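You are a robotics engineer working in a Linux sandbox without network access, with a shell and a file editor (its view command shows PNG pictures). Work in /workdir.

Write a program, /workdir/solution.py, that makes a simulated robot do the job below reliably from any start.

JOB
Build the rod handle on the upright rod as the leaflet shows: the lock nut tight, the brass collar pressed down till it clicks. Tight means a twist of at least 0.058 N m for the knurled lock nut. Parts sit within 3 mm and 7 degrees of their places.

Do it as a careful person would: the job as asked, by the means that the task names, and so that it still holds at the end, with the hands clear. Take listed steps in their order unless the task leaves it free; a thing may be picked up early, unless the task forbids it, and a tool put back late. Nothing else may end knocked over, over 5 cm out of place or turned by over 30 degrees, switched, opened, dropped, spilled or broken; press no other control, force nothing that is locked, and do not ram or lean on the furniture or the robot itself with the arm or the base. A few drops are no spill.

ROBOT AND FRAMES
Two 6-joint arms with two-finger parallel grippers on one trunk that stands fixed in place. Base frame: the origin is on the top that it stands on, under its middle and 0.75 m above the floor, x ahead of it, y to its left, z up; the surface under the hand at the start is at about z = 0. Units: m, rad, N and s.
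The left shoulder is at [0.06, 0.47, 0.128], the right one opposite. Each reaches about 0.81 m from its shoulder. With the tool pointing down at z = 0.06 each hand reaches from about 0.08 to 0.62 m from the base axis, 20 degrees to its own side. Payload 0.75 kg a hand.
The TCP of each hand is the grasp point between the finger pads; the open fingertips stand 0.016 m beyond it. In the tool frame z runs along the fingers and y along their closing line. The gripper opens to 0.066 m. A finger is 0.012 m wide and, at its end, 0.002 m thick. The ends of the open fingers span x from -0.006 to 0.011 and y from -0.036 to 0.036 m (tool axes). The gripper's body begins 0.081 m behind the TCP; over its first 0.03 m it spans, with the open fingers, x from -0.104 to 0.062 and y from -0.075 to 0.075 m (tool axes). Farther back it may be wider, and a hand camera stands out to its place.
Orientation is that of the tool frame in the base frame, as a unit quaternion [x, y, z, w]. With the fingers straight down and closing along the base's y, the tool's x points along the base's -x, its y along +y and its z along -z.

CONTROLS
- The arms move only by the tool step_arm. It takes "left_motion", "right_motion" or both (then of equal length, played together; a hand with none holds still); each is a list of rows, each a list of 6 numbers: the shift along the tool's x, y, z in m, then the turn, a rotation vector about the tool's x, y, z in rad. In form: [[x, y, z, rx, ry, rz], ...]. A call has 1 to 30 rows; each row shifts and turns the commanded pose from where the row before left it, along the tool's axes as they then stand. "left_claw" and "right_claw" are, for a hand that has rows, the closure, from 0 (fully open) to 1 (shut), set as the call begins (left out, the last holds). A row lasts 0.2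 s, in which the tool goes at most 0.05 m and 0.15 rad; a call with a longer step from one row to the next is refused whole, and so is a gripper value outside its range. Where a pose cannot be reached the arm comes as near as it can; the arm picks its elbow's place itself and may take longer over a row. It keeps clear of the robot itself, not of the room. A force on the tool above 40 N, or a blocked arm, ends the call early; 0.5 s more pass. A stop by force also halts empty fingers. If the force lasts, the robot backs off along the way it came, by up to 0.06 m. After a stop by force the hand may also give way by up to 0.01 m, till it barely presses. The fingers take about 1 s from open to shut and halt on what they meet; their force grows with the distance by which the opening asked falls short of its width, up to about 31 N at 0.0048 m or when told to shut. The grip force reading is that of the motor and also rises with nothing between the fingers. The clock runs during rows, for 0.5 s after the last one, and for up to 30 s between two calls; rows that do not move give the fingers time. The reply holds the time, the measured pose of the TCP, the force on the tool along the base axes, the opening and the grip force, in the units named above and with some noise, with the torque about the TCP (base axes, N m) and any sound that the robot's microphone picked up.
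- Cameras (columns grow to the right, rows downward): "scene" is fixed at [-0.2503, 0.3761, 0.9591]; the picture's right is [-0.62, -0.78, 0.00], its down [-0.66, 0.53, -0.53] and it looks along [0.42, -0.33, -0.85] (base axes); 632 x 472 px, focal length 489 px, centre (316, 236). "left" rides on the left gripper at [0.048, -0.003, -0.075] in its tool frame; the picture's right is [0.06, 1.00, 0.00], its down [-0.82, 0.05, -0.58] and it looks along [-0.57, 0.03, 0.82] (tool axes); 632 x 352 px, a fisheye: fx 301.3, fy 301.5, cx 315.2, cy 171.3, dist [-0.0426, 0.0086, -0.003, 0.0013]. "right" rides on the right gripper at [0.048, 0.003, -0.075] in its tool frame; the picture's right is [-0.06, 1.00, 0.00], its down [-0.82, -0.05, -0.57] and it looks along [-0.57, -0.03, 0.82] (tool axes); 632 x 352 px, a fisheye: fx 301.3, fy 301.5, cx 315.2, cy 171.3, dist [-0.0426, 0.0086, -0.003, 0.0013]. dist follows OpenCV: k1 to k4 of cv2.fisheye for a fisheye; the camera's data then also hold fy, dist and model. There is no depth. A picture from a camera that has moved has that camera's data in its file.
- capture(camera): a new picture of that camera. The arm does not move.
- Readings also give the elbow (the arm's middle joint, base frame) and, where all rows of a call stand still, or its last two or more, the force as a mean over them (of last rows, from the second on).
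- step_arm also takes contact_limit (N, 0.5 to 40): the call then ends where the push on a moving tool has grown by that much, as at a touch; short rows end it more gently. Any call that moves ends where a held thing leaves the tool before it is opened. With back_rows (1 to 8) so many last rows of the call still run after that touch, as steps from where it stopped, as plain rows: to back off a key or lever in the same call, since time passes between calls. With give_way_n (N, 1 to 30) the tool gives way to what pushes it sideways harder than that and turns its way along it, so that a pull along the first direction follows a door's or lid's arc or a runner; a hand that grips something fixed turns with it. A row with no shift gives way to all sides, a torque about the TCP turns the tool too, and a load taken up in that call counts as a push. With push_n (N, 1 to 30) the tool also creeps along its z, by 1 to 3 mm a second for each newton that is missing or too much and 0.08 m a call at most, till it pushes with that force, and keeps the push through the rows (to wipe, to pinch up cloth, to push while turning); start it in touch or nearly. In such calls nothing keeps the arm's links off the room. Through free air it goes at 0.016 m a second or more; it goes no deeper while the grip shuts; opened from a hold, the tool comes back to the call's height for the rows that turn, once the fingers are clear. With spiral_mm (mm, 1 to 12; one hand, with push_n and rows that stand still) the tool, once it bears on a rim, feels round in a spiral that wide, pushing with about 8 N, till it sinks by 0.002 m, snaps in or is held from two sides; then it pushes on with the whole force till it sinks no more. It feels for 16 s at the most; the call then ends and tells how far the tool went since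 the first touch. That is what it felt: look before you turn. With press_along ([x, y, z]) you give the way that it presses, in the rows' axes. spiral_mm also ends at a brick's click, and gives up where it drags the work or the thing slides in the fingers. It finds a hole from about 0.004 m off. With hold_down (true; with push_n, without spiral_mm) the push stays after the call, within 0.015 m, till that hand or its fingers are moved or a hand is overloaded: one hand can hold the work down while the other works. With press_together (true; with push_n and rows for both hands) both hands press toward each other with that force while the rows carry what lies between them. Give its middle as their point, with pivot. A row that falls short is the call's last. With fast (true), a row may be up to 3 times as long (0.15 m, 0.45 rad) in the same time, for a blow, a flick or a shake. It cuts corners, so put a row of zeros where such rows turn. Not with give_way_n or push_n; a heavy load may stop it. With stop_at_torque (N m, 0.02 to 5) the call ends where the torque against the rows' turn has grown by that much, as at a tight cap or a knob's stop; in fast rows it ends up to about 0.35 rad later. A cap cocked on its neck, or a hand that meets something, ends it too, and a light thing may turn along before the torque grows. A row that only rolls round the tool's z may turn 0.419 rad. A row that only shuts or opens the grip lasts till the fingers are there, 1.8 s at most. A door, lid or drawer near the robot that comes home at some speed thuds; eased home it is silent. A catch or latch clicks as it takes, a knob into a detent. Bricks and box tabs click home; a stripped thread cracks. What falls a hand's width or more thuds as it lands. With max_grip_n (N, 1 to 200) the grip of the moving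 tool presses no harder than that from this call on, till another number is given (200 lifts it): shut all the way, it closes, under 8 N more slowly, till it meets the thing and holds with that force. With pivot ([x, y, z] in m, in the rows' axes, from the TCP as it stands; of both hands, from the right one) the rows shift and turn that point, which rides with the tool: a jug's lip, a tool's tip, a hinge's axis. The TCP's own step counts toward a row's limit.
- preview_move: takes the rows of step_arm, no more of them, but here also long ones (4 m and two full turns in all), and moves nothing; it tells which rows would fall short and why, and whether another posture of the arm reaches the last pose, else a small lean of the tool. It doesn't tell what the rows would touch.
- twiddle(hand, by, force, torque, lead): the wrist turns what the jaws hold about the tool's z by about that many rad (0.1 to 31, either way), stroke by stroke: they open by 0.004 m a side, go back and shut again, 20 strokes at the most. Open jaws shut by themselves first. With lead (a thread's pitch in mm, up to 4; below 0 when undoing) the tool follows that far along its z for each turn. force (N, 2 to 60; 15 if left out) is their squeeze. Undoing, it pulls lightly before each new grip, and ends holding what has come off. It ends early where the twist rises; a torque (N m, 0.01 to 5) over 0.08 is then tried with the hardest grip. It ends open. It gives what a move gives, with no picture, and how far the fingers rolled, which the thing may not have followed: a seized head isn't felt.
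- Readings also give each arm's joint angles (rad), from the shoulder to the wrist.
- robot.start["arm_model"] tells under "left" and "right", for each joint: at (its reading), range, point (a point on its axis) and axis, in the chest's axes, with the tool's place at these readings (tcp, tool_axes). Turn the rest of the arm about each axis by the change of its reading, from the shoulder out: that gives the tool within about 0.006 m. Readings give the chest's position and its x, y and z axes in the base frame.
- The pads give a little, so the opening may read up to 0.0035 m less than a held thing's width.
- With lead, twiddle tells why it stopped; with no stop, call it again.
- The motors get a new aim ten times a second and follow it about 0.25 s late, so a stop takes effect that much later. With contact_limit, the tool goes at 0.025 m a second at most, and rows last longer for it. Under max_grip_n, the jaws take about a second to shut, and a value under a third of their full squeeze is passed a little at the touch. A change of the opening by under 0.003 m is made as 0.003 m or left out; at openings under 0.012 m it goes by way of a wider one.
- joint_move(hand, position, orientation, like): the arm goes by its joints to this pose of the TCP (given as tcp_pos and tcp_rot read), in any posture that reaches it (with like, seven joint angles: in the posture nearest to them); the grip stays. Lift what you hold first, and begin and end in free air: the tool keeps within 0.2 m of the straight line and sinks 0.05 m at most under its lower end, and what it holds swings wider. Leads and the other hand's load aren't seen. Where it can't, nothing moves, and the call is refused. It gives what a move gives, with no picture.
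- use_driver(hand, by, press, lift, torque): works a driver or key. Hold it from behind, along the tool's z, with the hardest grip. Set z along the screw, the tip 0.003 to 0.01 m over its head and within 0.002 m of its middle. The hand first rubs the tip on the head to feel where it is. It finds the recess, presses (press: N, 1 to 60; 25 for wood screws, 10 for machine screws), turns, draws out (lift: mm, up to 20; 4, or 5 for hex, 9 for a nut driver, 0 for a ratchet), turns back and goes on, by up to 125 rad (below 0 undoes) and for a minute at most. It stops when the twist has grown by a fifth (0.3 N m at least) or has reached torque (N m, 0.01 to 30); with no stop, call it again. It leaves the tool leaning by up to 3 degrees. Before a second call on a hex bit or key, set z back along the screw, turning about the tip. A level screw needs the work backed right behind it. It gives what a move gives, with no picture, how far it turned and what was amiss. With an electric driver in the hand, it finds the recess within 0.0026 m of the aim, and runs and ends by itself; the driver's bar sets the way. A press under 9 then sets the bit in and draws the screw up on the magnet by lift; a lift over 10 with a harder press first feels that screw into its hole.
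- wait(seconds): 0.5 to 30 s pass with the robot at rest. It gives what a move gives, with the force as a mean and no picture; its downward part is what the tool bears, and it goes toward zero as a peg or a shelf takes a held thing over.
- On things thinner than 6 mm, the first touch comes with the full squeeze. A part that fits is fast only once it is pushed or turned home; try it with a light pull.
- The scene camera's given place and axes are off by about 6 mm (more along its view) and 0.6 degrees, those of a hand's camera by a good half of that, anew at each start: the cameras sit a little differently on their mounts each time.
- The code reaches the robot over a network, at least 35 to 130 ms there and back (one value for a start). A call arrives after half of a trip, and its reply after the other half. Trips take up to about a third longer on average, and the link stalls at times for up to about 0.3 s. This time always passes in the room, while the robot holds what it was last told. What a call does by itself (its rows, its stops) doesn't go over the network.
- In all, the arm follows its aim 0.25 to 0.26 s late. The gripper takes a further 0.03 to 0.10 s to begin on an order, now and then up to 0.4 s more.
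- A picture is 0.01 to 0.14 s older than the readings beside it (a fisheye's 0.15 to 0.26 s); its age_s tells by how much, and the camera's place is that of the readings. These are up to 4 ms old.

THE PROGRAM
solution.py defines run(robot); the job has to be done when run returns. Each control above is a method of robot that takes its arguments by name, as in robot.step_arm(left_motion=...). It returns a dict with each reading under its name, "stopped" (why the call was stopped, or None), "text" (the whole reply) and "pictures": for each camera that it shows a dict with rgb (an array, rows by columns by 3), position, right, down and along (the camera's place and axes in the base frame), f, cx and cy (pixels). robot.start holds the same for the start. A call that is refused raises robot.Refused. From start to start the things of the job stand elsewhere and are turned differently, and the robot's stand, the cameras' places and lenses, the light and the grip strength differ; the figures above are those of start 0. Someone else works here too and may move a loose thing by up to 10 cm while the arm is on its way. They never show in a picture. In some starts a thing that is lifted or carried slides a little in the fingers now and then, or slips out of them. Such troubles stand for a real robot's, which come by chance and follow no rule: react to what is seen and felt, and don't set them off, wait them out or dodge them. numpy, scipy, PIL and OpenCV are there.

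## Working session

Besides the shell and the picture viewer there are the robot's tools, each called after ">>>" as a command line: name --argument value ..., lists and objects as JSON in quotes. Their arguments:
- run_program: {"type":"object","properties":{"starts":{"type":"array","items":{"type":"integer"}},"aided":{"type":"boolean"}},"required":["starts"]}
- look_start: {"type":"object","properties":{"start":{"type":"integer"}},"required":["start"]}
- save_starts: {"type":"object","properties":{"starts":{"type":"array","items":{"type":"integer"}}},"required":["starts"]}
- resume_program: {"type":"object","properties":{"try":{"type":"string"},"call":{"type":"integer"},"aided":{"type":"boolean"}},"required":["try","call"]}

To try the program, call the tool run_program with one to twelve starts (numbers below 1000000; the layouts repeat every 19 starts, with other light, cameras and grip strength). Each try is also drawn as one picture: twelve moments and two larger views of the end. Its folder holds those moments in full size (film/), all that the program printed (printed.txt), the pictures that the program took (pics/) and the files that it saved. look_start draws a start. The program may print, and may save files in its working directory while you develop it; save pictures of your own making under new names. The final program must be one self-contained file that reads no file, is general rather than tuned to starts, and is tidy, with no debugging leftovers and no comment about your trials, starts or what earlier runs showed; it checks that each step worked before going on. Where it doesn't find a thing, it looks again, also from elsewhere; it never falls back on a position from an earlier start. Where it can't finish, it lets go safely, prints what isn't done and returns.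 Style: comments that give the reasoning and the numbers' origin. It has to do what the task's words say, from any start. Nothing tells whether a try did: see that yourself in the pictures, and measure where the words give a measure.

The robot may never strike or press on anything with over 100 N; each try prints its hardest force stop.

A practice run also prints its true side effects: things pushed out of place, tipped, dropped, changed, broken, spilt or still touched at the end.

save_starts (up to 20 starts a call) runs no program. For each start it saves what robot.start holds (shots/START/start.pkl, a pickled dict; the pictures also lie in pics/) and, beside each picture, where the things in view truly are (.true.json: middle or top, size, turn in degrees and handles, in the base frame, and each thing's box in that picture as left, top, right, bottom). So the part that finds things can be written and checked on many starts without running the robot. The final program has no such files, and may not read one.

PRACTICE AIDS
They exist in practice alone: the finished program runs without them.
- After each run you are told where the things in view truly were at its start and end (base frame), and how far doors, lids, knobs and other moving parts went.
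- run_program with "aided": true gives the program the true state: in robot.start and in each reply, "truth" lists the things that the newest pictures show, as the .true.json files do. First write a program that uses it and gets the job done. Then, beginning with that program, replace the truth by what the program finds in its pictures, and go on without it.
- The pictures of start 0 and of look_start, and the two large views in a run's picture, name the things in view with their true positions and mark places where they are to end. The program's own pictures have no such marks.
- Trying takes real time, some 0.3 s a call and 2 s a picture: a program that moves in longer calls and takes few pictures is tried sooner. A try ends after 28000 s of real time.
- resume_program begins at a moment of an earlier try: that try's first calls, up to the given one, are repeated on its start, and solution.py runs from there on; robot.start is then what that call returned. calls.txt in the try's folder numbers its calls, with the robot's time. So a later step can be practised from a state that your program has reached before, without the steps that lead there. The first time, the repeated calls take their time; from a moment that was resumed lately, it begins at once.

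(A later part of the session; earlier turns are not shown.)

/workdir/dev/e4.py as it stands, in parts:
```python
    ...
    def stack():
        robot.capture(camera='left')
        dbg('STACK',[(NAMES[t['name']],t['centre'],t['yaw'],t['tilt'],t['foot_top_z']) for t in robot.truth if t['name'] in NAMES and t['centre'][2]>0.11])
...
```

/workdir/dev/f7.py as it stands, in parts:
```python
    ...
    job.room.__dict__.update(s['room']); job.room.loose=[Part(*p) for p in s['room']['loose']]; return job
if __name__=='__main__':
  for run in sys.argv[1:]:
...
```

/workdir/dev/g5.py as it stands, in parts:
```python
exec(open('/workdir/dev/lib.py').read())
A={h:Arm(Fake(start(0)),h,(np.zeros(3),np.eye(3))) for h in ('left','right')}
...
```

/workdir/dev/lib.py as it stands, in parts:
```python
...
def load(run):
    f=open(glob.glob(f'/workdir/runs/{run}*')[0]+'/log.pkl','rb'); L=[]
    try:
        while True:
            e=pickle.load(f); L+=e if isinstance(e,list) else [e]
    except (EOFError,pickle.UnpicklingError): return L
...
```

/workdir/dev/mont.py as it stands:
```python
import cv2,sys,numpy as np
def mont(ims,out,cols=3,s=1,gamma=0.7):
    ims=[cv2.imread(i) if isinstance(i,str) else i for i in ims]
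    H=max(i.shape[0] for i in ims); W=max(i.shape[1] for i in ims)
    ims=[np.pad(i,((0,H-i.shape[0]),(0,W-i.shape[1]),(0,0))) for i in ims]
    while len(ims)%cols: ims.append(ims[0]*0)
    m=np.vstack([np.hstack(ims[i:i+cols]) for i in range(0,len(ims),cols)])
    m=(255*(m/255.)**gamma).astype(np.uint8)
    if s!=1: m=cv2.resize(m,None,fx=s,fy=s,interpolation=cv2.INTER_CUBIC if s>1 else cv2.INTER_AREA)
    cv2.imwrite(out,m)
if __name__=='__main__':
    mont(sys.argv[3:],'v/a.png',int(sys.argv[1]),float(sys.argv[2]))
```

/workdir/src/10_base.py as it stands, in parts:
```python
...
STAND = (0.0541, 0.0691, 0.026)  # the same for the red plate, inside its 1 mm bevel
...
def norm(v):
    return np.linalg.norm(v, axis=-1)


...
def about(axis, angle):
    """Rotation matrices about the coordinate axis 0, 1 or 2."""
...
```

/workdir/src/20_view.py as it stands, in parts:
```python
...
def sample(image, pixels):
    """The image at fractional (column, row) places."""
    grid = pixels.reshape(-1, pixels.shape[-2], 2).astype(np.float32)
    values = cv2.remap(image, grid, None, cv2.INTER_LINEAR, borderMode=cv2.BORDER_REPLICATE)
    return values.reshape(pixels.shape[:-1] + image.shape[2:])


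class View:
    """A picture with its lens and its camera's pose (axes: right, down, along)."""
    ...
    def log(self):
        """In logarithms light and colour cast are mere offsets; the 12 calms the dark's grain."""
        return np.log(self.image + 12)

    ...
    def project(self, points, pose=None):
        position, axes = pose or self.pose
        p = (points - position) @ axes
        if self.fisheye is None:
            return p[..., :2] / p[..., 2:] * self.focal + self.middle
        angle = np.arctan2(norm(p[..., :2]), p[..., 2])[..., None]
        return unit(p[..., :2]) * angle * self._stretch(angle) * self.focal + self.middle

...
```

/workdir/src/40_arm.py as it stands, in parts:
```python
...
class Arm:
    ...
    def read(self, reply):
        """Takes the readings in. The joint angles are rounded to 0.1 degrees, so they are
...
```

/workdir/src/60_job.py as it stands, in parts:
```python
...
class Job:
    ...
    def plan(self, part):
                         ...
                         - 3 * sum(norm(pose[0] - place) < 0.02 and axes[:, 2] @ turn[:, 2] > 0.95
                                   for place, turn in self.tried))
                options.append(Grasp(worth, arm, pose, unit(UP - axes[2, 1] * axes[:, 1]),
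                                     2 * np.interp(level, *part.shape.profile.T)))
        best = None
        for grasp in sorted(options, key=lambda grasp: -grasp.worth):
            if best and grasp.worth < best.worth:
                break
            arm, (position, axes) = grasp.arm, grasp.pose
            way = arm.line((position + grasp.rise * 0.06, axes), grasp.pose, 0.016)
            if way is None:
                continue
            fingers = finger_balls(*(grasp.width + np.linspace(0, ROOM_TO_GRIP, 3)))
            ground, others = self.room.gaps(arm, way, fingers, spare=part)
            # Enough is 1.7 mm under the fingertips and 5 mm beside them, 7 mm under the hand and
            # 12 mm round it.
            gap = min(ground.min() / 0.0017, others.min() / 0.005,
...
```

```bash
cd /workdir; cat > dev/fb.py <<'E'
exec(open('dev/lib.py').read())
from PIL import Image
def pic(path):
    j=json.load(open(path.replace('.png','.json'))); j['rgb']=np.array(Image.open(path).convert('RGB')); return j
def score(picture):
    axes = np.c_[picture['right'], picture['down'], picture['along']]
    view = View(picture, (np.array(picture['position']), axes))
    cell = 0.002
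    x, y = np.meshgrid(np.arange(-0.05, 0.55, cell), np.arange(-0.6, 0.6, cell), indexing='ij')
    places = np.stack([x, y, 0 * x + STAND[2]], -1)
    top_down = sample(view.log(), view.project(places))
    warmth = top_down[..., 0] - top_down[..., 2]
    redness = top_down[..., 0] - top_down[..., 1]
    u, v = np.meshgrid(*[np.arange(-55, 56) * cell] * 2, indexing='ij')
    best = (0.0, None)
    for turn in np.radians(np.arange(-30, 31, 2)):
        local = np.stack([u, v, 0 * u], -1) @ about(2, turn)
        beyond = np.maximum(abs(local[..., 0]) - STAND[0], abs(local[..., 1]) - STAND[1])
        inner, outer = (beyond < 0) & (beyond > -0.02), (beyond > 0) & (beyond < 0.02)
        fit = cv2.filter2D(warmth + redness, -1, inner / inner.sum() - outer / outer.sum())
        i = np.unravel_index(fit.argmax(), fit.shape)
        if fit[i]>best[0]:
            far=norm(places-places[i])>0.12
            best=(fit[i],places[i],np.degrees(turn),fit[far].max())
    return best
if __name__=='__main__':
  out={}
  for p in sorted(glob.glob('runs/*/pics/000_scene.png')+glob.glob('shots/*/pics/*scene.png')):
    n=p.split('/')[1].split('start')[-1]
    if n in out: continue
    try: P=pic(p)
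    except Exception as e: print(p,e); continue
    out[n]=score(P)+(P['rgb'].mean((0,1)),)
  for n,b in sorted(out.items(),key=lambda x:x[1][0]): print(n,*[np.round(x,2) for x in b])
E
python3 dev/fb.py; cat runs/032_start93/pics/000_scene.json
```

```text
27 1.62 [0.17 0.02 0.03] 0.0 0.3 [111.06 103.73  99.26]
67 1.64 [ 0.17 -0.08  0.03] 0.0 0.28 [135.99 118.35  99.25]
11 1.66 [ 0.19 -0.01  0.03] 0.0 0.38 [96.66 88.3  81.21]
47 1.69 [0.19 0.   0.03] 0.0 0.47 [92.57 84.34 72.95]
19 1.73 [0.17 0.01 0.03] 0.0 0.3 [88.07 82.29 77.14]
3 1.73 [ 0.19 -0.01  0.03] 0.0 0.35 [113.43  99.7   80.39]
102 1.74 [0.2  0.   0.03] 0.0 0.33 [83.87 76.69 64.94]
16 1.74 [ 0.16 -0.1   0.03] 0.0 0.43 [105.35  90.06  75.97]
39 1.75 [0.18 0.02 0.03] 0.0 0.49 [90.43 79.45 68.74]
93 1.76 [ 0.18 -0.09  0.03] 0.0 0.38 [96.93 82.5  65.93]
10 1.77 [ 0.2  -0.11  0.03] 0.0 0.39 [99.61 86.1  73.16]
56 1.8 [ 0.18 -0.    0.03] 0.0 0.3 [111.02  90.42  73.13]
60 1.8 [ 0.2  -0.    0.03] 0.0 0.41 [96.83 86.07 72.31]
15 1.8 [ 0.18 -0.01  0.03] 0.0 0.32 [71.12 63.64 55.74]
52 1.8 [ 0.19 -0.05  0.03] 0.0 0.34 [81.89 72.51 64.8 ]
103 1.81 [0.19 0.   0.03] 0.0 0.39 [129.01 113.18  94.69]
35 1.81 [ 0.19 -0.08  0.03] 0.0 0.36 [108.01  95.04  81.57]
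50 1.81 [0.19 0.05 0.03] 0.0 0.63 [113.76  96.73  82.69]
24 1.82 [ 0.18 -0.05  0.03] 0.0 0.3 [83.58 73.9  62.54]
104 1.83 [ 0.18 -0.    0.03] 0.0 0.43 [95.63 86.96 74.61]
107 1.83 [0.19 0.05 0.03] 0.0 0.65 [119.31 110.8   95.84]
23 1.83 [ 0.19 -0.1   0.03] 0.0 0.42 [78.79 71.24 61.04]
14 1.84 [ 0.19 -0.05  0.03] 0.0 0.31 [105.89  92.54  78.08]
71 1.84 [ 0.19 -0.05  0.03] 0.0 0.35 [83.99 74.01 67.66]
54 1.85 [ 0.19 -0.08  0.03] 0.0 0.35 [106.53  91.54  74.06]
13 1.86 [ 0.18 -0.09  0.03] 0.0 0.29 [89.89 76.67 59.11]
53 1.86 [ 0.19 -0.    0.03] 0.0 0.33 [83.95 74.41 64.52]
32 1.86 [ 0.19 -0.1   0.03] 0.0 0.26 [85.65 78.6  68.76]
46 1.86 [ 0.18 -0.    0.03] 0.0 0.44 [144.23 116.89  92.2 ]
43 1.87 [ 0.18 -0.04  0.03] 0.0 0.31 [86.89 76.72 69.14]
9 1.88 [0.19 0.01 0.03] 0.0 0.38 [80.06 71.79 63.38]
100 1.88 [ 0.18 -0.06  0.03] 0.0 0.5 [128.83 116.87 104.12]
89 1.88 [ 0.19 -0.09  0.03] 0.0 0.37 [89.68 79.08 67.98]
105 1.88 [ 0.18 -0.1   0.03] 0.0 0.36 [91.66 77.32 66.82]
41 1.88 [ 0.18 -0.    0.03] 0.0 0.32 [90.4  80.03 67.78]
29 1.88 [ 0.18 -0.1   0.03] 0.0 0.41 [102.52  90.79  70.78]
45 1.88 [ 0.18 -0.02  0.03] 0.0 0.3 [90.53 80.45 66.08]
58 1.89 [ 0.18 -0.    0.03] 0.0 0.34 [81.6  71.59 62.57]
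80 1.89 [ 0.19 -0.09  0.03] 0.0 0.38 [95.94 84.52 72.1 ]
69 1.9 [0.17 0.03 0.03] 0.0 0.36 [109.51 101.67  95.49]
12 1.9 [0.18 0.04 0.03] 0.0 0.46 [86.58 77.24 70.41]
7 1.9 [0.18 0.01 0.03] 0.0 0.28 [87.06 75.6  63.48]
59 1.91 [0.19 0.02 0.03] 0.0 0.33 [91.5  79.79 69.47]
73 1.91 [ 0.19 -0.07  0.03] 0.0 0.36 [93.7  80.85 68.79]
44 1.91 [0.19 0.01 0.03] 0.0 0.36 [116.52 105.75  90.89]
33 1.91 [ 0.18 -0.05  0.03] 0.0 0.31 [99.43 93.32 81.82]
6 1.91 [0.18 0.01 0.03] 0.0 0.31 [86.07 74.47 61.5 ]
40 1.91 [0.17 0.01 0.03] 0.0 0.35 [100.39  82.72  69.57]
0 1.92 [0.18 0.   0.03] 0.0 0.32 [101.99  99.23  92.02]
36 1.92 [ 0.17 -0.08  0.03] 0.0 0.3 [81.7  73.73 62.19]
101 1.92 [0.18 0.02 0.03] 0.0 0.43 [83.31 73.1  64.48]
57 1.92 [ 0.18 -0.01  0.03] 0.0 0.33 [119.71  73.98  52.95]
2 1.92 [0.18 0.   0.03] 0.0 0.34 [91.94 83.27 68.86]
75 1.93 [ 0.18 -0.01  0.03] 0.0 0.42 [116.55 105.71  93.37]
48 1.93 [ 0.18 -0.1   0.03] 0.0 0.3 [95.9  80.52 67.11]
4 1.93 [ 0.18 -0.08  0.03] 0.0 0.4 [90.52 82.29 72.19]
51 1.94 [ 0.17 -0.09  0.03] 0.0 0.29 [73.69 61.83 52.15]
70 1.94 [ 0.19 -0.08  0.03] 0.0 0.28 [107.71 100.46  87.11]
8 1.94 [0.17 0.   0.03] 0.0 0.37 [102.6   91.61  78.04]
66 1.94 [0.17 0.   0.03] 0.0 0.33 [109.45  97.39  82.48]
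49 1.95 [0.19 0.   0.03] 0.0 0.39 [99.84 86.84 75.04]
5 1.95 [ 0.19 -0.04  0.03] 0.0 0.31 [87.45 78.11 67.06]
31 1.96 [0.17 0.07 0.03] 0.0 0.78 [86.67 77.44 68.37]
55 1.97 [ 0.18 -0.09  0.03] 0.0 0.46 [122.53 110.19  94.29]
1 1.98 [0.17 0.   0.03] 0.0 0.36 [71.19 64.51 55.78]
61 1.99 [ 0.19 -0.09  0.03] 0.0 0.39 [98.15 92.13 81.31]
17 1.99 [ 0.19 -0.09  0.03] 0.0 0.37 [86.26 77.36 68.02]
106 1.99 [0.18 0.01 0.03] 0.0 0.42 [101.43  90.65  81.21]
42 2.0 [ 0.18 -0.07  0.03] 0.0 0.45 [91.97 80.03 66.15]
63 2.0 [0.18 0.02 0.03] 0.0 0.43 [91.81 77.65 64.57]
72 2.01 [ 0.2  -0.02  0.03] 0.0 0.29 [92.37 90.19 84.46]
38 2.04 [0.17 0.01 0.03] 0.0 0.33 [85.31 69.22 59.8 ]
18 2.04 [0.18 0.   0.03] 0.0 0.3 [122.03 115.61  99.74]
20 2.08 [0.16 0.02 0.03] 0.0 0.55 [102.56  95.42  82.52]
34 2.08 [0.16 0.01 0.03] 0.0 0.47 [103.14  86.83  74.77]
74 2.15 [ 0.17 -0.08  0.03] 0.0 0.31 [108.2   95.74  84.53]
{"position": [-0.2689, -0.7816, 0.6731], "right": [0.7944, -0.6074, 0.0], "down": [-0.3396, -0.4441, -0.8291], "along": [0.5036, 0.6586, -0.5591], "f": 539.2, "cx": 316.0, "cy": 236.0, "age_s": 0.046}
```

View /workdir/runs/032_start93/pics/004_scene.png

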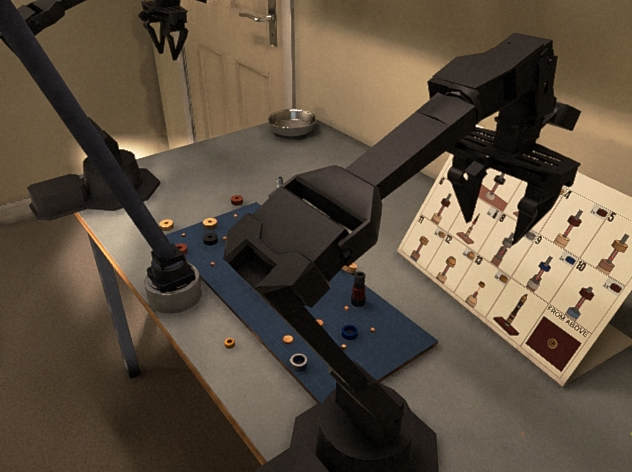

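View /workdir/runs/032_start93/pics/012_right.png

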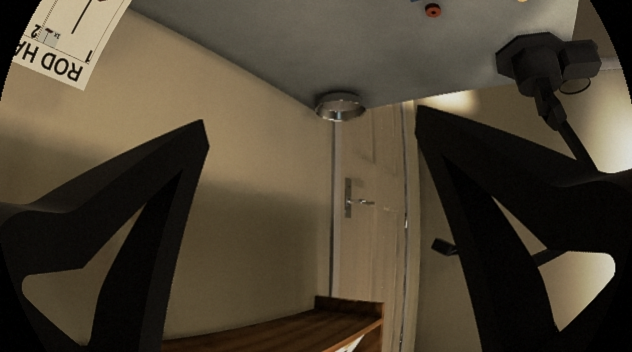

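```bash
cd /workdir; cat src/40_arm.py src/50_room.py
```

```text
# ---------------------------------------------------------------------------------------------
# The arms
# ---------------------------------------------------------------------------------------------

# Link lengths from robot.start['arm_model'].
SHOULDER = np.array([0.06, 0.47, 0.128])
UPPER_ARM, FOREARM, WRIST_TO_TCP = np.array([0.0595, 0.0, 0.30]), 0.30, 0.20
# The joints' ranges less a margin. The elbow stays bent, since a stretched arm reads its friction
# as a large force, and the wrist bends to one side only, which keeps it off its singularity.
JOINT_LOW = np.array([-2.6, -1.6, 0.55, -2.93, 0.2, -2.93])
JOINT_HIGH = np.array([2.6, 1.15, 3.02, 2.93, 2.12, 2.93])
FULL_OPENING = 0.066
# The cameras' nominal mounts (task text): position and rotation vector in the tool frame.
MOUNTS = {'left': ([0.048, -0.0029, -0.0746], [-0.4902, -0.4610, 1.4598]),
          'right': ([0.048, 0.0029, -0.0746], [-0.4688, -0.4979, 1.5747])}
CAMERA_DIP = np.radians(35)  # how far it looks in toward the fingers
# Friction: half of the way that a joint's command goes on reversing before the joint follows.
PLAY = np.array([3.5, 15.0, 10.0, 4.0, 4.5, 3.0]) / 1000
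STIFFNESS = np.array([600, 220, 400, 75, 85, 17])  # N m for a rad that a joint lags its command
LEVERS = np.array([0.45, 0.45, 0.4, 0.2, 0.2, 0.1])  # about how far the hand goes for a rad
# Expected size of what the calibration finds: the joints' zeros, their sag per metre of
# overhang, the base's place, and the camera's place and turn on its mount.
ERROR_SPREAD = np.repeat([0.04, 0.02, 0.015, 0.002, 0.004, 0.006], [6, 6, 2, 1, 3, 3])


class Arm:
    """One arm: its kinematics, its calibration and its moves. Poses are those of the fingers."""

    def __init__(self, robot, name, base):
        self.robot, self.name, self.base = robot, name, base
        self.side = 1 if name == 'left' else -1
        self.shoulder = SHOULDER * [1, self.side, 1]
        self.mount = (np.array(MOUNTS[name][0]), rotation(MOUNTS[name][1]))
        self.camera_on_hand = self.mount
        self.errors = np.zeros(len(ERROR_SPREAD))
        self.sightings = []  # (joints, camera position, camera axes, weight)
        self.touch_up = (np.zeros(3), np.eye(3))  # what the last picture adds to the model
        self.slack = np.zeros(6)  # where each joint's command stands within its play
        self.strain = np.zeros(6)  # how far beyond that it lags, since this was last cleared
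        self.held = None  # the part in the fingers, in the hand's frame
        self.heard = ''
        self.aim = self.lead = np.zeros(6)  # the joints' commands, and those less the readings
        self.read(robot.start)
        self._begin_anew()

    # Kinematics -------------------------------------------------------------------------------

    def chain(self, q):
        """TCP, tool axes, elbow and wrist in the base frame, for one or many postures."""
        q, mirror = np.moveaxis(q, -1, 0), -self.side
        axes = about(2, mirror * q[0]) @ about(1, q[1])
        elbow = self.shoulder + axes @ UPPER_ARM
        axes = axes @ about(1, q[2])
        wrist = elbow + axes[..., 2] * FOREARM
        axes = axes @ about(2, mirror * q[3]) @ about(1, q[4]) @ about(2, mirror * q[5])
        return wrist + axes[..., 2] * WRIST_TO_TCP, axes, elbow, wrist

    def jacobian(self, q):
        """The TCP's shift and turn (rows) for a rad of each joint (columns)."""
        tcp, axes = self.chain(q + np.eye(7, 6) * 1e-6)[:2]
        return np.c_[tcp[:6] - tcp[6], rotation_vector(axes[:6] @ axes[6].T)].T / 1e-6

    def unchain(self, tcp, axes):
        """The inverse of chain; out of reach, the elbow comes out stretched."""
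        mirror, upper = -self.side, norm(UPPER_ARM)
        crook = np.arctan2(UPPER_ARM[0], UPPER_ARM[2])
        w = tcp - axes[:, 2] * WRIST_TO_TCP - self.shoulder
        cosine = (w @ w - upper ** 2 - FOREARM ** 2) / (2 * upper * FOREARM)
        bend = np.arccos(np.clip(cosine, -1, 1))
        heading = np.arctan2(w[1], w[0])
        pitch = (np.arctan2(norm(w[:2]), w[2])
                 - np.arctan2(FOREARM * np.sin(bend), upper + FOREARM * np.cos(bend)))
        m = (about(2, heading) @ about(1, pitch + bend)).T @ axes
        return np.array([mirror * heading, pitch - crook, bend + crook,
                         mirror * np.arctan2(m[1, 2], m[0, 2]), np.arccos(np.clip(m[2, 2], -1, 1)),
                         mirror * np.arctan2(m[2, 1], -m[2, 0])])

    @staticmethod
    def _misreading(q, errors):
        """How far the joints truly are from their readings: a zero error and a sag."""
        forearm = q[..., 1] + q[..., 2]
        s, c = np.sin(forearm), np.cos(forearm)
        s3, c3, s4, c4 = np.sin(q[..., 3]), np.cos(q[..., 3]), np.sin(q[..., 4]), np.cos(q[..., 4])
        elbow = FOREARM * s + WRIST_TO_TCP / 3 * (s * c4 + c * s4 * c3)
        overhang = np.stack([0 * s, 0.45 * np.sin(q[..., 1] + 0.2) + elbow, elbow,
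                             -WRIST_TO_TCP * s * s4 * s3, WRIST_TO_TCP * (c * s4 + s * c4 * c3),
                             0 * s], -1)
        return errors[:6] + errors[6:12] * overhang

    def camera_model(self, q, errors):
        tcp, axes = self.chain(q + self._misreading(q, errors))[:2]
        position, turn = nudged(self.mount, errors[15:])
        return ((tcp + axes @ position) @ self.base[1].T + self.base[0] + errors[12:15],
                self.base[1] @ axes @ turn)

    def hand(self, q=None):
        """The hand's true pose now, or at the given joint readings."""
        position, axes = compose(self.camera_model(self.joints if q is None else q, self.errors),
                                 inverse(self.camera_on_hand))
        return position @ self.touch_up[1].T + self.touch_up[0], self.touch_up[1] @ axes

    def solve(self, pose):
        """The joint readings at which the hand truly has this pose, or None."""
        base = compose(self.touch_up, (self.base[0] + self.errors[12:15], self.base[1]))
        camera = compose(inverse(base), compose(pose, self.camera_on_hand))
        q = true = self.unchain(*compose(camera, inverse(nudged(self.mount, self.errors[15:]))))
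        for _ in range(2):
            q = true - self._misreading(q, self.errors)
        return q if np.all(q > JOINT_LOW) and np.all(q < JOINT_HIGH) else None

    def line(self, start, end, step):
        """Postures along the straight way between two poses, or None."""
        turn = rotation_vector(end[1] @ start[1].T)
        count = int(max(norm(end[0] - start[0]) / step, norm(turn) / 0.08)) + 1
        way = [self.solve(nudged(start, np.r_[end[0] - start[0], turn] * t))
               for t in np.arange(1, count + 1) / count]
        if any(q is None for q in way) or np.any(abs(np.diff(way, axis=0)) > 1):
            return None
        return np.array(way)

    # Seeing -----------------------------------------------------------------------------------

    def look(self, bare_from):
        """Takes a picture, locates it on the bench and improves the arm's model with it."""
        picture = self.snap()
        if not self.sightings:
            first = self.robot.start['pictures'][self.name]
            self.camera_on_hand = locate_on_hand([View(p, self.mount) for p in (picture, first)],
                                                 self.opening)
        doubt = max(0.015 / (1 + len(self.sightings)), 0.0015)
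        view = View(picture, self.camera_model(self.joints, self.errors))
        hand = compose(view.pose, inverse(self.camera_on_hand))
        for corners in (FINGER_BLADE, FINGER_KNUCKLE):
            for side in (-1, 1):
                finger = finger_points(corners, self.opening, side) @ hand[1].T + hand[0]
                view.free[view.silhouette(finger, 3)] = 0
        rows, columns = np.indices(view.free.shape)
        view.free[np.hypot(columns - view.middle[0], rows - view.middle[1]) > 305] = 0  # lens rim
        unblocked = view.free.copy()
        if self.held:
            view.free[view.silhouette(self.held.moved(hand).rims(), 6)] = 0
        information, view.matches = locate_camera(view, doubt, bare_from)
        view.free = unblocked
        if view.matches > 40:
            # The model itself is good to about 0.5 mm and 1.5 mrad.
            spread = (np.linalg.inv(information + np.eye(6))
                      + np.diag(np.repeat([0.0005, 0.0015], 3) ** 2))
            weight = np.linalg.cholesky(np.linalg.inv(spread)).T
            self.sightings.append((self.joints, *view.pose, weight))
            self._calibrate()
        self.touch_up = compose(view.pose, inverse(self.camera_model(self.joints, self.errors)))
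        return view

    def snap(self):
        self.read(self.robot.wait(seconds=0.5))  # pictures are up to 0.26 s old
        return self.robot.capture(camera=self.name)['pictures'][self.name]

    def _calibrate(self):
        q, positions, axes, weights = (np.array(column) for column in zip(*self.sightings))

        def residuals(errors):
            position, turn = self.camera_model(q, errors)
            miss = np.c_[position - positions, rotation_vector(turn @ axes.transpose(0, 2, 1))]
            return np.r_[(weights @ miss[..., None]).ravel(), errors / ERROR_SPREAD]

        self.errors = least_squares(residuals, self.errors, x_scale=ERROR_SPREAD, loss='soft_l1',
                                    f_scale=2, max_nfev=25).x

    # Moving -----------------------------------------------------------------------------------

    def read(self, reply):
        """Takes the readings in. The joint angles are rounded to 0.1 degrees, so they are
        refined with the TCP's position (good to 0.05 mm) and its turn (1.2 mrad)."""
        q = np.delete(reply[self.name + '_joint angles'], 2)  # the third is a placeholder
        tcp, axes = self.chain(q)[:2]
        turn = Rotation.from_quat(reply[self.name + '_tcp_rot']).as_matrix() @ axes.T
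        weight = 0.0006 / np.repeat([0.00005, 0.0012], 3)
        slope = self.jacobian(q) * weight[:, None]
        miss = np.r_[reply[self.name + '_tcp_pos'] - tcp, rotation_vector(turn)] * weight
        self.joints = q + np.linalg.solve(slope.T @ slope + np.eye(6), slope.T @ miss)
        # Given time, the joints creep on through their play.
        self.slack = np.clip(self.slack + self.aim - self.joints - self.lead, -PLAY, PLAY)
        self.lead = self.aim - self.joints
        self.opening = reply[self.name + '_opening']
        self.reply = reply
        self.heard += ' '.join(line for line in reply['text'].splitlines() if 'heard' in line)

    def send(self, aims, **options):
        """Commands these joint aims, one a row, or more rows where one would be too long."""
        rows = []
        for aim in aims:
            count = 0
            while True:
                count += 1
                tcp, axes = self.chain(np.linspace(self.aim, aim, count + 1))[:2]
                back = axes[:-1].transpose(0, 2, 1)
                shifts = (back @ np.diff(tcp, axis=0)[..., None])[..., 0]
                turns = rotation_vector(back @ axes[1:])
                if norm(shifts).max() < 0.045 and norm(turns).max() < 0.145:
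                    break
            rows += np.c_[shifts, turns].tolist()
            self.aim = aim
        for i in range(0, len(rows), 30):
            stopped = self._step(rows[i:i + 30], **options)
            if stopped:
                raise Trouble(stopped)

    def _step(self, rows, **options):
        """Plays the rows. Returns why they ended early, if they did; the command then goes on
        from where the arm stands."""
        try:
            self.read(self.robot.step_arm(**{self.name + '_motion': rows}, **options))
            short = 'out of reach' in self.reply['text']
            stopped = self.reply['stopped'] or ('a move fell short' if short else None)
        except self.robot.Refused as refusal:
            stopped = f'a move was refused: {refusal}'
        if stopped:
            self._begin_anew()
        return stopped

    def _begin_anew(self):
        self.aim, self.lead, self.slack = self.joints, np.zeros(6), np.zeros(6)

    def follow(self, way, **options):
        """Goes through the postures, taking up each joint's play where it reverses."""
        aims, aim, last, slack = [], self.aim, self.joints, self.slack
        for q in way:
            wanted = np.where(abs(q - last) > 3e-4, np.sign(q - last) * PLAY, slack)
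            aim = aim + (q - last) + (wanted - slack)
            aims.append(aim)
            last, slack = q, wanted
        self.send(aims, **options)
        behind = slack + last - self.joints
        self.slack = np.clip(behind, -PLAY, PLAY)
        self.strain += behind - self.slack

    def glide(self, pose, step=0.015, **options):
        """Goes straight to the pose, `step` a row."""
        way = self.line(self.hand(), pose, step)
        if way is None:
            raise Trouble('a straight move is out of reach')
        self.follow(way, **options)

    def shift(self, by, step=0.015, **options):
        position, axes = self.hand()
        self.glide((position + by, axes), step, **options)

    def carried(self):
        """The held part as it stands in the room."""
        return self.held.moved(self.hand())

    def settle(self, pose, point, within, tries=8):
        """Brings a point of the hand to where the pose has it, `within` (x, y, z). The last
        millimetres are left to the joints with little friction, at the cost of a slight turn.
        If the hand bears on something, it eases off. Returns the distance that is left."""
        goal = pose[0] + pose[1] @ point

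        def miss(q):
            position, axes = self.hand(q)
            return np.r_[(position + axes @ point - goal) / within,
                         rotation_vector(axes @ pose[1].T) / 0.02]

        self.strain[:] = 0
        for _ in range(tries):
            now = miss(self.joints)
            if abs(now[:3]).max() < 1 and abs(now[3:]).max() < 2:
                break
            slope = np.array([miss(self.joints + e) - now for e in np.eye(6) * 1e-5]).T / 1e-5
            step = -np.linalg.solve(slope.T @ slope + np.diag((PLAY / 1.2e-4) ** 2), slope.T @ now)
            step[abs(step) < PLAY / 8] = 0
            self.follow([self.joints + step * min(0.8, 0.005 / norm(now[:3] * within))])
            if norm(self.jacobian(self.joints)[:3] @ self.strain) > 0.0035:  # about 8 N
                self.send([self.aim - self.strain])
                break
        return norm(miss(self.joints)[:3] * within)

    def roll(self, by, step, **options):
        """Turns the wrist about the tool's z, `step` a row. Returns why it stopped, if it did."""
        count = int(np.ceil(abs(by) / step - 1e-9)) or 1
        self.aim = self.aim - np.eye(6)[5] * self.side * by
        return self._step([[0, 0, 0, 0, 0, by / count]] * count, **options)

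    def leaning_on(self, point, force):
        """How far the command has to lie beyond the joints for a point (in the room) of the
        blocked hand to press with this force."""
        shift, turn = self.base[1] @ self.jacobian(self.joints).reshape(2, 3, 6)
        bend = (force @ shift + np.cross(point - self.hand()[0], force) @ turn) / STIFFNESS
        return bend + np.clip(2 * bend, -PLAY, PLAY)

    def claw(self, opening):
        return {self.name + '_claw': float(np.clip(1 - opening / FULL_OPENING, 0, 1))}

    def grip(self, opening, **options):
        """Sets the fingers and waits for them: about 1 s, and up to 0.5 s till they begin."""
        self.send([self.aim] * 5, **self.claw(opening), **options)


# ---------------------------------------------------------------------------------------------
# Keeping clear of things
# ---------------------------------------------------------------------------------------------

# The hand as balls (x, y, z, radius) in its own frame, from the task's extents and side views.
HAND_BALLS = np.array(
    [(0.052, 0, -0.079, 0.013), (0.03, 0, -0.088, 0.012)]  # camera and its stalk
    + [(x, y, -0.093, 0.02) for x in (-0.016, 0.016) for y in (-0.06, -0.03, 0, 0.03, 0.06)]
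    + [(x, y, z, 0.016) for x, z in ((-0.092, -0.104), (-0.09, -0.117), (-0.06, -0.13))
       for y in (-0.013, 0.013)]  # its long back
    + [(0, 0, -0.13, 0.036), (0, 0, -0.165, 0.036), (0, 0, -0.2, 0.042)])
# A finger likewise, with y counted outward from its gripping face.
FINGER_BALLS = np.array(
    [(x, 0.001, 0.0145, 0.0015) for x in (-0.001, 0.007)]
    + [(x, 0.002, 0.005, 0.003) for x in (-0.001, 0.008)]
    + [(x, 0.003, -0.008, 0.005) for x in (-0.002, 0.010)]
    + [(x, 0.005, -0.025, 0.008) for x in (-0.003, 0.012)]
    + [(x, 0.008, -0.05, 0.013) for x in (-0.005, 0.018)] + [(0.003, 0.008, -0.07, 0.018)])
# Parts of the robot as upright cylinders (radius, height), from the scene pictures.
TRUNK, ARM_BASE = ((0.055, 0.11), (0.035, 2)), ((0.11, 0.015), (0.065, 0.17))
# What the robot itself keeps a hand out of round them (mapped with preview_move, to 15 mm).
TRUNK_ZONE, BASE_ZONE = ((0.05, 0.11), (0.03, 2)), ((0.108, 0.09), (0.07, 0.17))
TRAVEL_GAP = 0.025  # a travelling hand strays up to 1.5 cm from its way


def finger_balls(*openings):
    return np.vstack([np.c_[finger_points(FINGER_BALLS[:, :3], opening, side), FINGER_BALLS[:, 3]]
                      for side in (-1, 1) for opening in openings])


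def to_upright(points, centre, radius, top):
    """Distance to a cylinder that stands on the table."""
    aside, above = norm(points[..., :2] - centre[:2]) - radius, points[..., 2] - top
    return np.where((aside > 0) & (above > 0), np.hypot(aside, above), np.maximum(aside, above))


def to_segment(points, a, b):
    t = np.clip(((points - a) * (b - a)).sum(-1) / ((b - a) ** 2).sum(-1), 0, 1)
    return norm(points - a - t[..., None] * (b - a))


def leeway(arm, q):
    """For each posture, how far the hand is from where the robot refuses to go for fear of meeting
    itself. The robot judges that by its own readings, not by where the hand truly is."""
    tcp, axes = arm.chain(q)[:2]
    balls = np.r_[HAND_BALLS, finger_balls(0.044)]
    points = tcp[:, None] + balls[:, :3] @ axes.transpose(0, 2, 1)
    gaps = [to_upright(points, centre, *size) - balls[:, 3]
            for centre, zone in ((0 * UP, TRUNK_ZONE), (arm.shoulder, BASE_ZONE)) for size in zone]
    return np.min(gaps, axis=(0, 2))


def lift(arm, by):
    """Raises the hand. Where the robot refuses that, it goes away from its body as well."""
    position, axes = arm.hand()
    try:
        arm.glide((position + by, axes), 0.01)
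    except Trouble:
        ways = [arm.solve((place, axes)) for place in circle(position + by, 0.03)]
        ways = np.array([q for q in ways if q is not None])
        if leeway(arm, arm.joints[None])[0] > TRAVEL_GAP or not len(ways):
            raise
        arm.follow([ways[leeway(arm, ways).argmax()]])


class Room:
    """What is known to stand about, and ways round it."""

    def __init__(self, base):
        self.base = base
        self.loose = []          # parts that lie about
        self.top = FLANGE_TOP    # of what is on the rod
        # The middle of the leaflet's foot and the way that it leans back. Till it is found, it
        # is taken to stand right behind the board.
        self.leaflet = (np.array([BOARD[0] + 0.02, -0.2, 0]), np.array([1.0, 0, 0]))

    def from_base(self, points):
        return points @ self.base[1].T + self.base[0]

    def to_furniture(self, points):
        """Distance to the leaflet, the trunk and the arms' bases."""
        gaps = [to_leaflet(points, self.leaflet)]
        gaps += [to_upright(points, self.base[0], *size) for size in TRUNK]
        for side in (-1, 1):
            shoulder = self.from_base(SHOULDER * [1, side, 1])
            gaps += [to_upright(points, shoulder, *size) for size in ARM_BASE]
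        return np.min(gaps, axis=0)

    def gaps(self, arm, q, balls, spare=None):
        """For each posture, how far the balls (in the hand's frame) keep from the ground, and how
        far from all else but the part `spare`."""
        position, axes = arm.hand(q)
        points = position[:, None] + balls[:, :3] @ axes.transpose(0, 2, 1)
        ground = [points[..., 2]]
        for plate in (BOARD, STAND):
            beyond = abs(points) - plate
            ground.append(norm(np.maximum(beyond, 0)) + np.minimum(beyond.max(-1), 0))
        shoulder, elbow = self.from_base(arm.shoulder), self.from_base(arm.chain(q)[2])
        others = [self.to_furniture(points), to_upright(points, 0 * UP, ROD_RADIUS, ROD_TOP),
                  to_upright(points, 0 * UP, 0.016, self.top),
                  to_segment(points, shoulder, elbow[:, None]) - 0.035]
        for part in self.loose + PEGS:
            if part is not spare:
                local = abs((points - part.centre) @ frame_on(part.axis))
                others.append(to_upright(local, 0 * UP, part.shape.radius, part.shape.height / 2))
        return [(np.min(gaps, axis=0) - balls[:, 3]).min(1) for gaps in (ground, others)]

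    def body_gap(self, arm, q, ground_counts=1.0):
        """The least gap round the forearm and the hand, without its fingers, in each posture.
        The wrist also keeps off the first joint's axis, where that joint cannot be steered."""
        elbow, wrist = map(self.from_base, arm.chain(q)[2:])
        forearm = np.linspace(wrist, elbow, 9)
        gaps = np.minimum(self.to_furniture(forearm), to_upright(forearm, 0 * UP, 0.016, ROD_TOP))
        off_axis = norm((arm.chain(q)[3] - arm.shoulder)[:, :2]) - 0.08
        ground, others = self.gaps(arm, q, HAND_BALLS)
        return np.min([ground * ground_counts, others, gaps.min(0) - 0.04, off_axis], axis=0)

    def clearance(self, arm, q, opening):
        """The least gap round the whole arm and what it holds, in each posture."""
        balls = finger_balls(opening)
        if arm.held:
            balls = np.r_[balls, [np.r_[arm.held.centre + arm.held.axis * 0.7 * h, r]
                                  for h, r in arm.held.shape.profile]]
        return np.min([*self.gaps(arm, q, balls), self.body_gap(arm, q), leeway(arm, q)], axis=0)

    def route(self, arm, goal):
        """Postures to pass on the way to the goal: the shortest free way over a few raised and
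        some random ones, testing a leg only when it is needed."""
        nodes = [arm.joints, goal]
        for position, axes in (arm.hand(), arm.hand(goal)):
            nodes += [arm.solve((position + UP * rise, axes)) for rise in (0.04, 0.08, 0.14, 0.22)]
        chance = np.random.default_rng(0)
        for t in chance.uniform(size=120):
            q = nodes[0] + t * (goal - nodes[0]) + chance.normal(size=6) * chance.uniform(0.1, 0.5)
            nodes.append(np.clip(q, JOINT_LOW, JOINT_HIGH))
        nodes = np.array([q for q in nodes if q is not None])
        gaps = self.clearance(arm, nodes, arm.opening)
        keep = (gaps > TRAVEL_GAP) & (arm.hand(nodes)[0][:, 2] < 0.42) | (np.arange(len(nodes)) < 2)
        nodes, gaps = nodes[keep], gaps[keep]
        lengths = norm((nodes[:, None] - nodes) * LEVERS) + 0.02
        while True:
            total, before = dijkstra(lengths, indices=0, return_predecessors=True)
            if np.isinf(total[1]):
                raise Trouble('there is no free way')
            path = [1]
            while path[0]:
                path.insert(0, before[path[0]])
            for a, b in zip(path, path[1:]):
                t = np.linspace(0, 1, int(lengths[a, b] / 0.008) + 2)
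                gap = self.clearance(arm, nodes[a] + np.outer(t, nodes[b] - nodes[a]), arm.opening)
                # Near a tight end of the way, the gap need only widen away from that end.
                needed = np.minimum(gaps[a] + 0.15 * t * lengths[a, b],
                                    gaps[b] + 0.15 * (1 - t) * lengths[a, b]) - 0.004
                if np.any(gap < np.minimum(needed, TRAVEL_GAP)):
                    lengths[a, b] = lengths[b, a] = 0
                    break
            else:
                return nodes[path]

    def travel(self, arm, goal, **options):
        """Takes the arm to the posture, round everything."""
        corners = self.route(arm, goal)
        way = []
        for a, b in zip(corners, corners[1:]):
            # A first small step takes up the joints' play before the leg begins.
            way += [a + (b - a) * 0.02, b]
        arm.follow(way, **options)
        if 0.025 < norm((arm.joints - goal) * LEVERS) < 0.08:
            arm.follow([goal])
        if norm(arm.hand()[0] - arm.hand(goal)[0]) > 0.03:
            raise Trouble('the arm did not arrive')


LEAFLET_WIDTH, LEAFLET_HEIGHT, LEAFLET_LEAN = 0.42, 0.265, np.radians(22)


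def to_leaflet(points, leaflet):
    """Distance to the wedge that the standing leaflet fills."""
    foot, back = leaflet
    d = points - foot
    return np.max([d @ (UP * np.sin(LEAFLET_LEAN) - back * np.cos(LEAFLET_LEAN)),
                   abs(d @ np.cross(UP, back)) - LEAFLET_WIDTH / 2,
                   d[..., 2] - LEAFLET_HEIGHT], axis=0)
```

```bash
cd /workdir; cat > dev/fb2.py <<'E'
__name__='x'
exec(open('dev/fb.py').read())
out={}
for d in sorted(glob.glob('runs/0[23]*')):
    n=d.split('start')[-1]
    ps=sorted(glob.glob(d+'/pics/*_scene.png'))
    if n in out or len(ps)<2: continue
    a,b=score(pic(ps[0])),score(pic(ps[1]))
    out[n]=(b[0],a[0],(b[1]-a[1])[:2]*1000,b[2],pic(ps[0])['position'])
for n,b in sorted(out.items(),key=lambda x:x[1][0])[:14]: print(n,*[np.round(x,2) for x in b])
print(len(out))
E
python3 dev/fb2.py; grep -n "" runs/032_start69/debug.txt | sed -n '/collar/,$p' | tail -60 | cut -c1-170
```

```text
93 0.39 1.76 [ 244. -384.] -4.0 [-0.27 -0.78  0.67]
47 1.69 1.69 [0. 0.] 0.0 [-0.41 -0.61  0.75]
39 1.76 1.75 [0. 0.] 0.0 [-0.38 -0.57  0.8 ]
102 1.76 1.74 [0. 0.] 0.0 [-0.81  0.46  1.  ]
60 1.8 1.8 [0. 0.] 0.0 [-0.31 -0.67  0.83]
52 1.81 1.8 [0. 0.] 0.0 [-0.38  0.55  0.68]
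50 1.81 1.81 [0. 0.] 0.0 [-0.18 -0.56  0.92]
103 1.82 1.81 [0. 0.] 0.0 [-0.33 -0.66  0.7 ]
56 1.82 1.8 [0. 0.] 0.0 [-0.72  0.66  0.94]
46 1.82 1.86 [0. 0.] 0.0 [-0.29 -0.67  0.72]
107 1.83 1.83 [0. 0.] 0.0 [-0.19 -0.61  0.89]
104 1.84 1.83 [0. 0.] 0.0 [-0.67 -0.67  1.03]
67 1.84 1.64 [0. 2.] 0.0 [-0.19  1.07  1.33]
71 1.84 1.84 [0. 0.] 0.0 [-0.39  0.57  0.64]
46
533:[762 1031s 2237r]       foot [  0.1   0.2 235.1] [0.9, 2.3, 7.4]
534:[763 1032s 2242r]       foot [  0.2   0.8 234.4] [2.2, 2.1, 10.1]
535:[764 1032s 2248r]       foot [ -0.    0.6 232. ] [3.3, -0.2, 9.9]
536:[766 1034s 2263r]    look right matches 150 corr [ 0.1 -0.3  0.4] [0.   0.02 0.  ]
537:[766 1034s 2263r]    measure moved 0.9 lean 56 op 16.0 collar [ -0.1   0.7 236.9] tilt 10.4 score 0.84 err [-0.1 -0.3 -0.1] true tilt 11 yaw -168.0
538:[771 1041s 2284r]    look right matches 212 corr [ 0.  -0.1 -0.2] [-0.03 -0.02 -0.  ]
539:[771 1041s 2284r] on rod [(0.66, 11), (0.44, 9), (0.37, 0), (0.36, 0), (0.35, 0), (0.27, 7), (0.24, 14), (0.23, 3)]
540:[771 1041s 2284r] STACK collar (np.float64(11.4), np.float64(0.66)) [('collar', array([  0.,   1., 237.]), 11, [0.231, 0.243])]
541:[771 1041s 2284r] TROUBLE Traceback (most recent call last):
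542:  File "solution.py", line 1700, in persist
543:    return step(*arguments)
544:  File "solution.py", line 1568, in put_on
545:    raise Trouble(f'the {SHAPES[kind].name} is not in its place')
546:<run_path>.Trouble: the brass collar is not in its place
547:
548:[777 1053s 2305r]    look left matches 214 corr [0.1 0.4 0.3] [0.06 0.05 0.04]
549:[777 1053s 2305r] on rod [(0.53, 10), (0.53, 9), (0.48, 8), (0.44, -1), (0.43, -1), (0.42, -1), (0.41, -1), (0.26, 4)]
550:[781 1064s 2321r]    look left matches 177 corr [-0.6 -0.2  0.5] [-0.21  0.02  0.02]
551:[781 1064s 2321r] on rod [(0.54, 9), (0.52, 9), (0.47, 8), (0.45, -2), (0.44, -2), (0.43, -2), (0.42, -2), (0.24, 3)]
552:[781 1064s 2321r] STACK collar (np.float64(8.6), np.float64(0.54)) [('collar', array([  0.,   1., 237.]), 11, [0.231, 0.243])]
553:[781 1064s 2321r]    plan collar [-0.0004 -0.0003  0.236 ] ('left', np.float64(-2.5), array([-0.47, -0.53, -0.71]), array([0.9, 0.1, 1.6, 0.8, 1.4, 1.6]))
554:[785 1075s 2338r]    look left matches 259 corr [0.6 0.1 0.6] [0.04 0.03 0.06]
555:[786 1077s 2340r]    settle  0.0 [ 1.5 -1.  -0.4]
556:[788 1078s 2345r]    look left matches 255 corr [0.6 0.1 0.7] [-0.06  0.06 -0.  ]
557:[789 1079s 2347r]    settle  0.0 [-0.3 -0.7  0.4]
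558:[791 1082s 2363r]       foot [  1.5  -1.  265.1] [-1.2, 0.0, -8.1]
559:[793 1084s 2367r]    look left matches 157 corr [0.2 0.4 0.6] [-0.02 -0.04  0.05]
560:[793 1084s 2368r]    measure moved 2.7 lean 38 op 16.0 collar [  1.2  -0.7 273.2] tilt 7.8 score 0.86 err [0.2 0.3 0.2] true tilt 7 yaw -168.0
561:[796 1087s 2375r]    look left matches 195 corr [ 0.2 -0.   0.1] [0.02 0.05 0.05]
562:[796 1087s 2375r]    measure moved 0.2 lean 38 op 16.0 collar [ 10.4  35.6 263.5] tilt 0.1 score 0.79 err [-0.6  0.6  0.5] true tilt 1 yaw -147.0
563:[799 1089s 2382r]    look left matches 189 corr [ 0.  -0.1  0.4] [ 0.03 -0.01 -0.01]
564:[799 1089s 2382r]    measure moved 0.3 lean 38 op 16.0 collar [  5.4  24.9 254.1] tilt 0.3 score 0.80 err [-0.6 -0.1  0.1] true tilt 1 yaw -147.0
565:[800 1091s 2385r]       foot [ -0.8  -1.  243.7] [-4.8, 11.3, -5.7]
566:[801 1092s 2387r]       foot [ -1.4   1.1 237.8] [-0.7, -0.9, 3.7]
567:[802 1092s 2388r]       foot [  0.2  -0.1 240.9] [-1.1, 1.0, -7.0]
568:[802 1092s 2388r]    settle  1.3 [ 0.2 -0.1 -1.1]
569:[803 1093s 2389r]       foot [ -0.4  -1.3 237. ] [7.5, -14.1, 5.7]
570:[804 1094s 2392r]       foot [ -0.3  -1.1 236.1] [7.5, -12.8, 6.4]
571:[805 1095s 2397r]       foot [  0.    0.4 233.6] [-3.6, 0.9, 2.0]
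572:[807 1096s 2407r]    look left matches 152 corr [0.  0.2 0.4] [-0.03 -0.02 -0.  ]
573:[807 1096s 2407r]    measure moved 0.0 lean 38 op 16.0 collar [ -0.    0.6 237.8] tilt 0.2 score 0.75 err [-0.   0.6 -0.2] true tilt 1 yaw -147.0
574:[812 1103s 2421r]    look left matches 213 corr [-0.1  0.5 -0. ] [ 0.13  0.06 -0.01]
575:[812 1103s 2421r] on rod [(0.56, 2), (0.55, 1), (0.53, 1), (0.51, 1), (0.5, 1), (0.49, 1), (0.34, 4), (0.17, 11)]
576:[812 1103s 2421r] STACK collar (np.float64(1.7), np.float64(0.56)) [('collar', array([  0.,   0., 229.]), 0, [0.224, 0.233])]
577:[812 1103s 2421r] CHECKPOINT 16 ('collar', np.float64(0.2229))
578:[815 1106s 2426r]    look left matches 213 corr [-0.1  0.3  0. ] [0.05 0.05 0.04]
579:[815 1106s 2426r] on rod [(0.62, 2), (0.54, 1), (0.25, 4), (0.18, 11), (0.17, 11), (0.16, 11), (0.15, 12), (0.15, 11)]
580:[815 1106s 2426r] STACK collar (np.float64(1.7), np.float64(0.62)) [('collar', array([  0.,   0., 229.]), 0, [0.224, 0.233])]
581:[818 1109s 2433r]    look left matches 145 corr [-0.1  0.3  0.1] [0.04 0.03 0.  ]
582:[819 1111s 2435r]    settle  0.0 [ 0.1 -0.2 -0.1]
583:[821 1112s 2439r]    look left matches 128 corr [0.2 0.3 0.4] [-0.01 -0.03  0.03]
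584:[823 1114s 2443r]    settle  1.0 [-0.5 -0.5 -0.4]
585:[824 1115s 2446r] press 4 [-0.3362 -0.0647  0.9457] [-2.0, 2.5, 7.9] 0.011 
586:[825 1116s 2453r] press 7 [-0.3374 -0.0613  0.8465] [-1.4, 2.7, 9.8] 0.011 
587:[826 1117s 2458r] press 10 [-0.2367 -0.0276  0.6275] [-0.8, -0.3, 14.6] 0.011 
588:[827 1118s 2465r] press 13 [-0.3045 -0.1147  0.4382] [3.6, -0.3, 20.4] 0.011 
589:[828 1119s 2472r]    >> step_arm ['heard: snap']
590:[828 1119s 2472r] press 16 [-0.5251 -0.1165  0.1347] [1.6, -1.6, 19.2] 0.011 heard: snap
591:[831 1124s 2486r] CHECKPOINT 17 (np.float64(0.2229),)
592:[833 1129s 2493r] END cpu 82.400513264 rss 272.38
```

```bash
cd /workdir; cat dev/ed.py dev/build.sh dev/final.sh; ls src; cat src/9*.py 2>/dev/null | head -150
```

```text
def sub(f, a, b, n=1):
    s = open(f).read(); assert s.count(a) >= 1, (f, a); open(f, 'w').write(s.replace(a, b) if n == 0 else s.replace(a, b, n))
def between(f, a, b, new):
    s = open(f).read(); i = s.index(a); j = s.index(b, i) if b else len(s); open(f, 'w').write(s[:i] + new + s[j:])
B, V, F, A, R, J, D = 'src/10_base.py src/20_view.py src/30_find.py src/40_arm.py src/50_room.py src/60_job.py dev/rec.py'.split()
cd /workdir && cat src/[1-6]*.py dev/rec.py > solution.py && python3 -c "import solution"
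cd /workdir
cat src/[1-6]*.py | grep -v "^ *dbg(" > solution.py
python3 -m py_compile solution.py && grep -n "dbg\|traceback" solution.py
awk 'length > 100 {print FILENAME": "FNR": "length}' solution.py
python3 -m pyflakes solution.py 2>/dev/null
wc solution.py
10_base.py
20_view.py
30_find.py
40_arm.py
50_room.py
60_job.py
```

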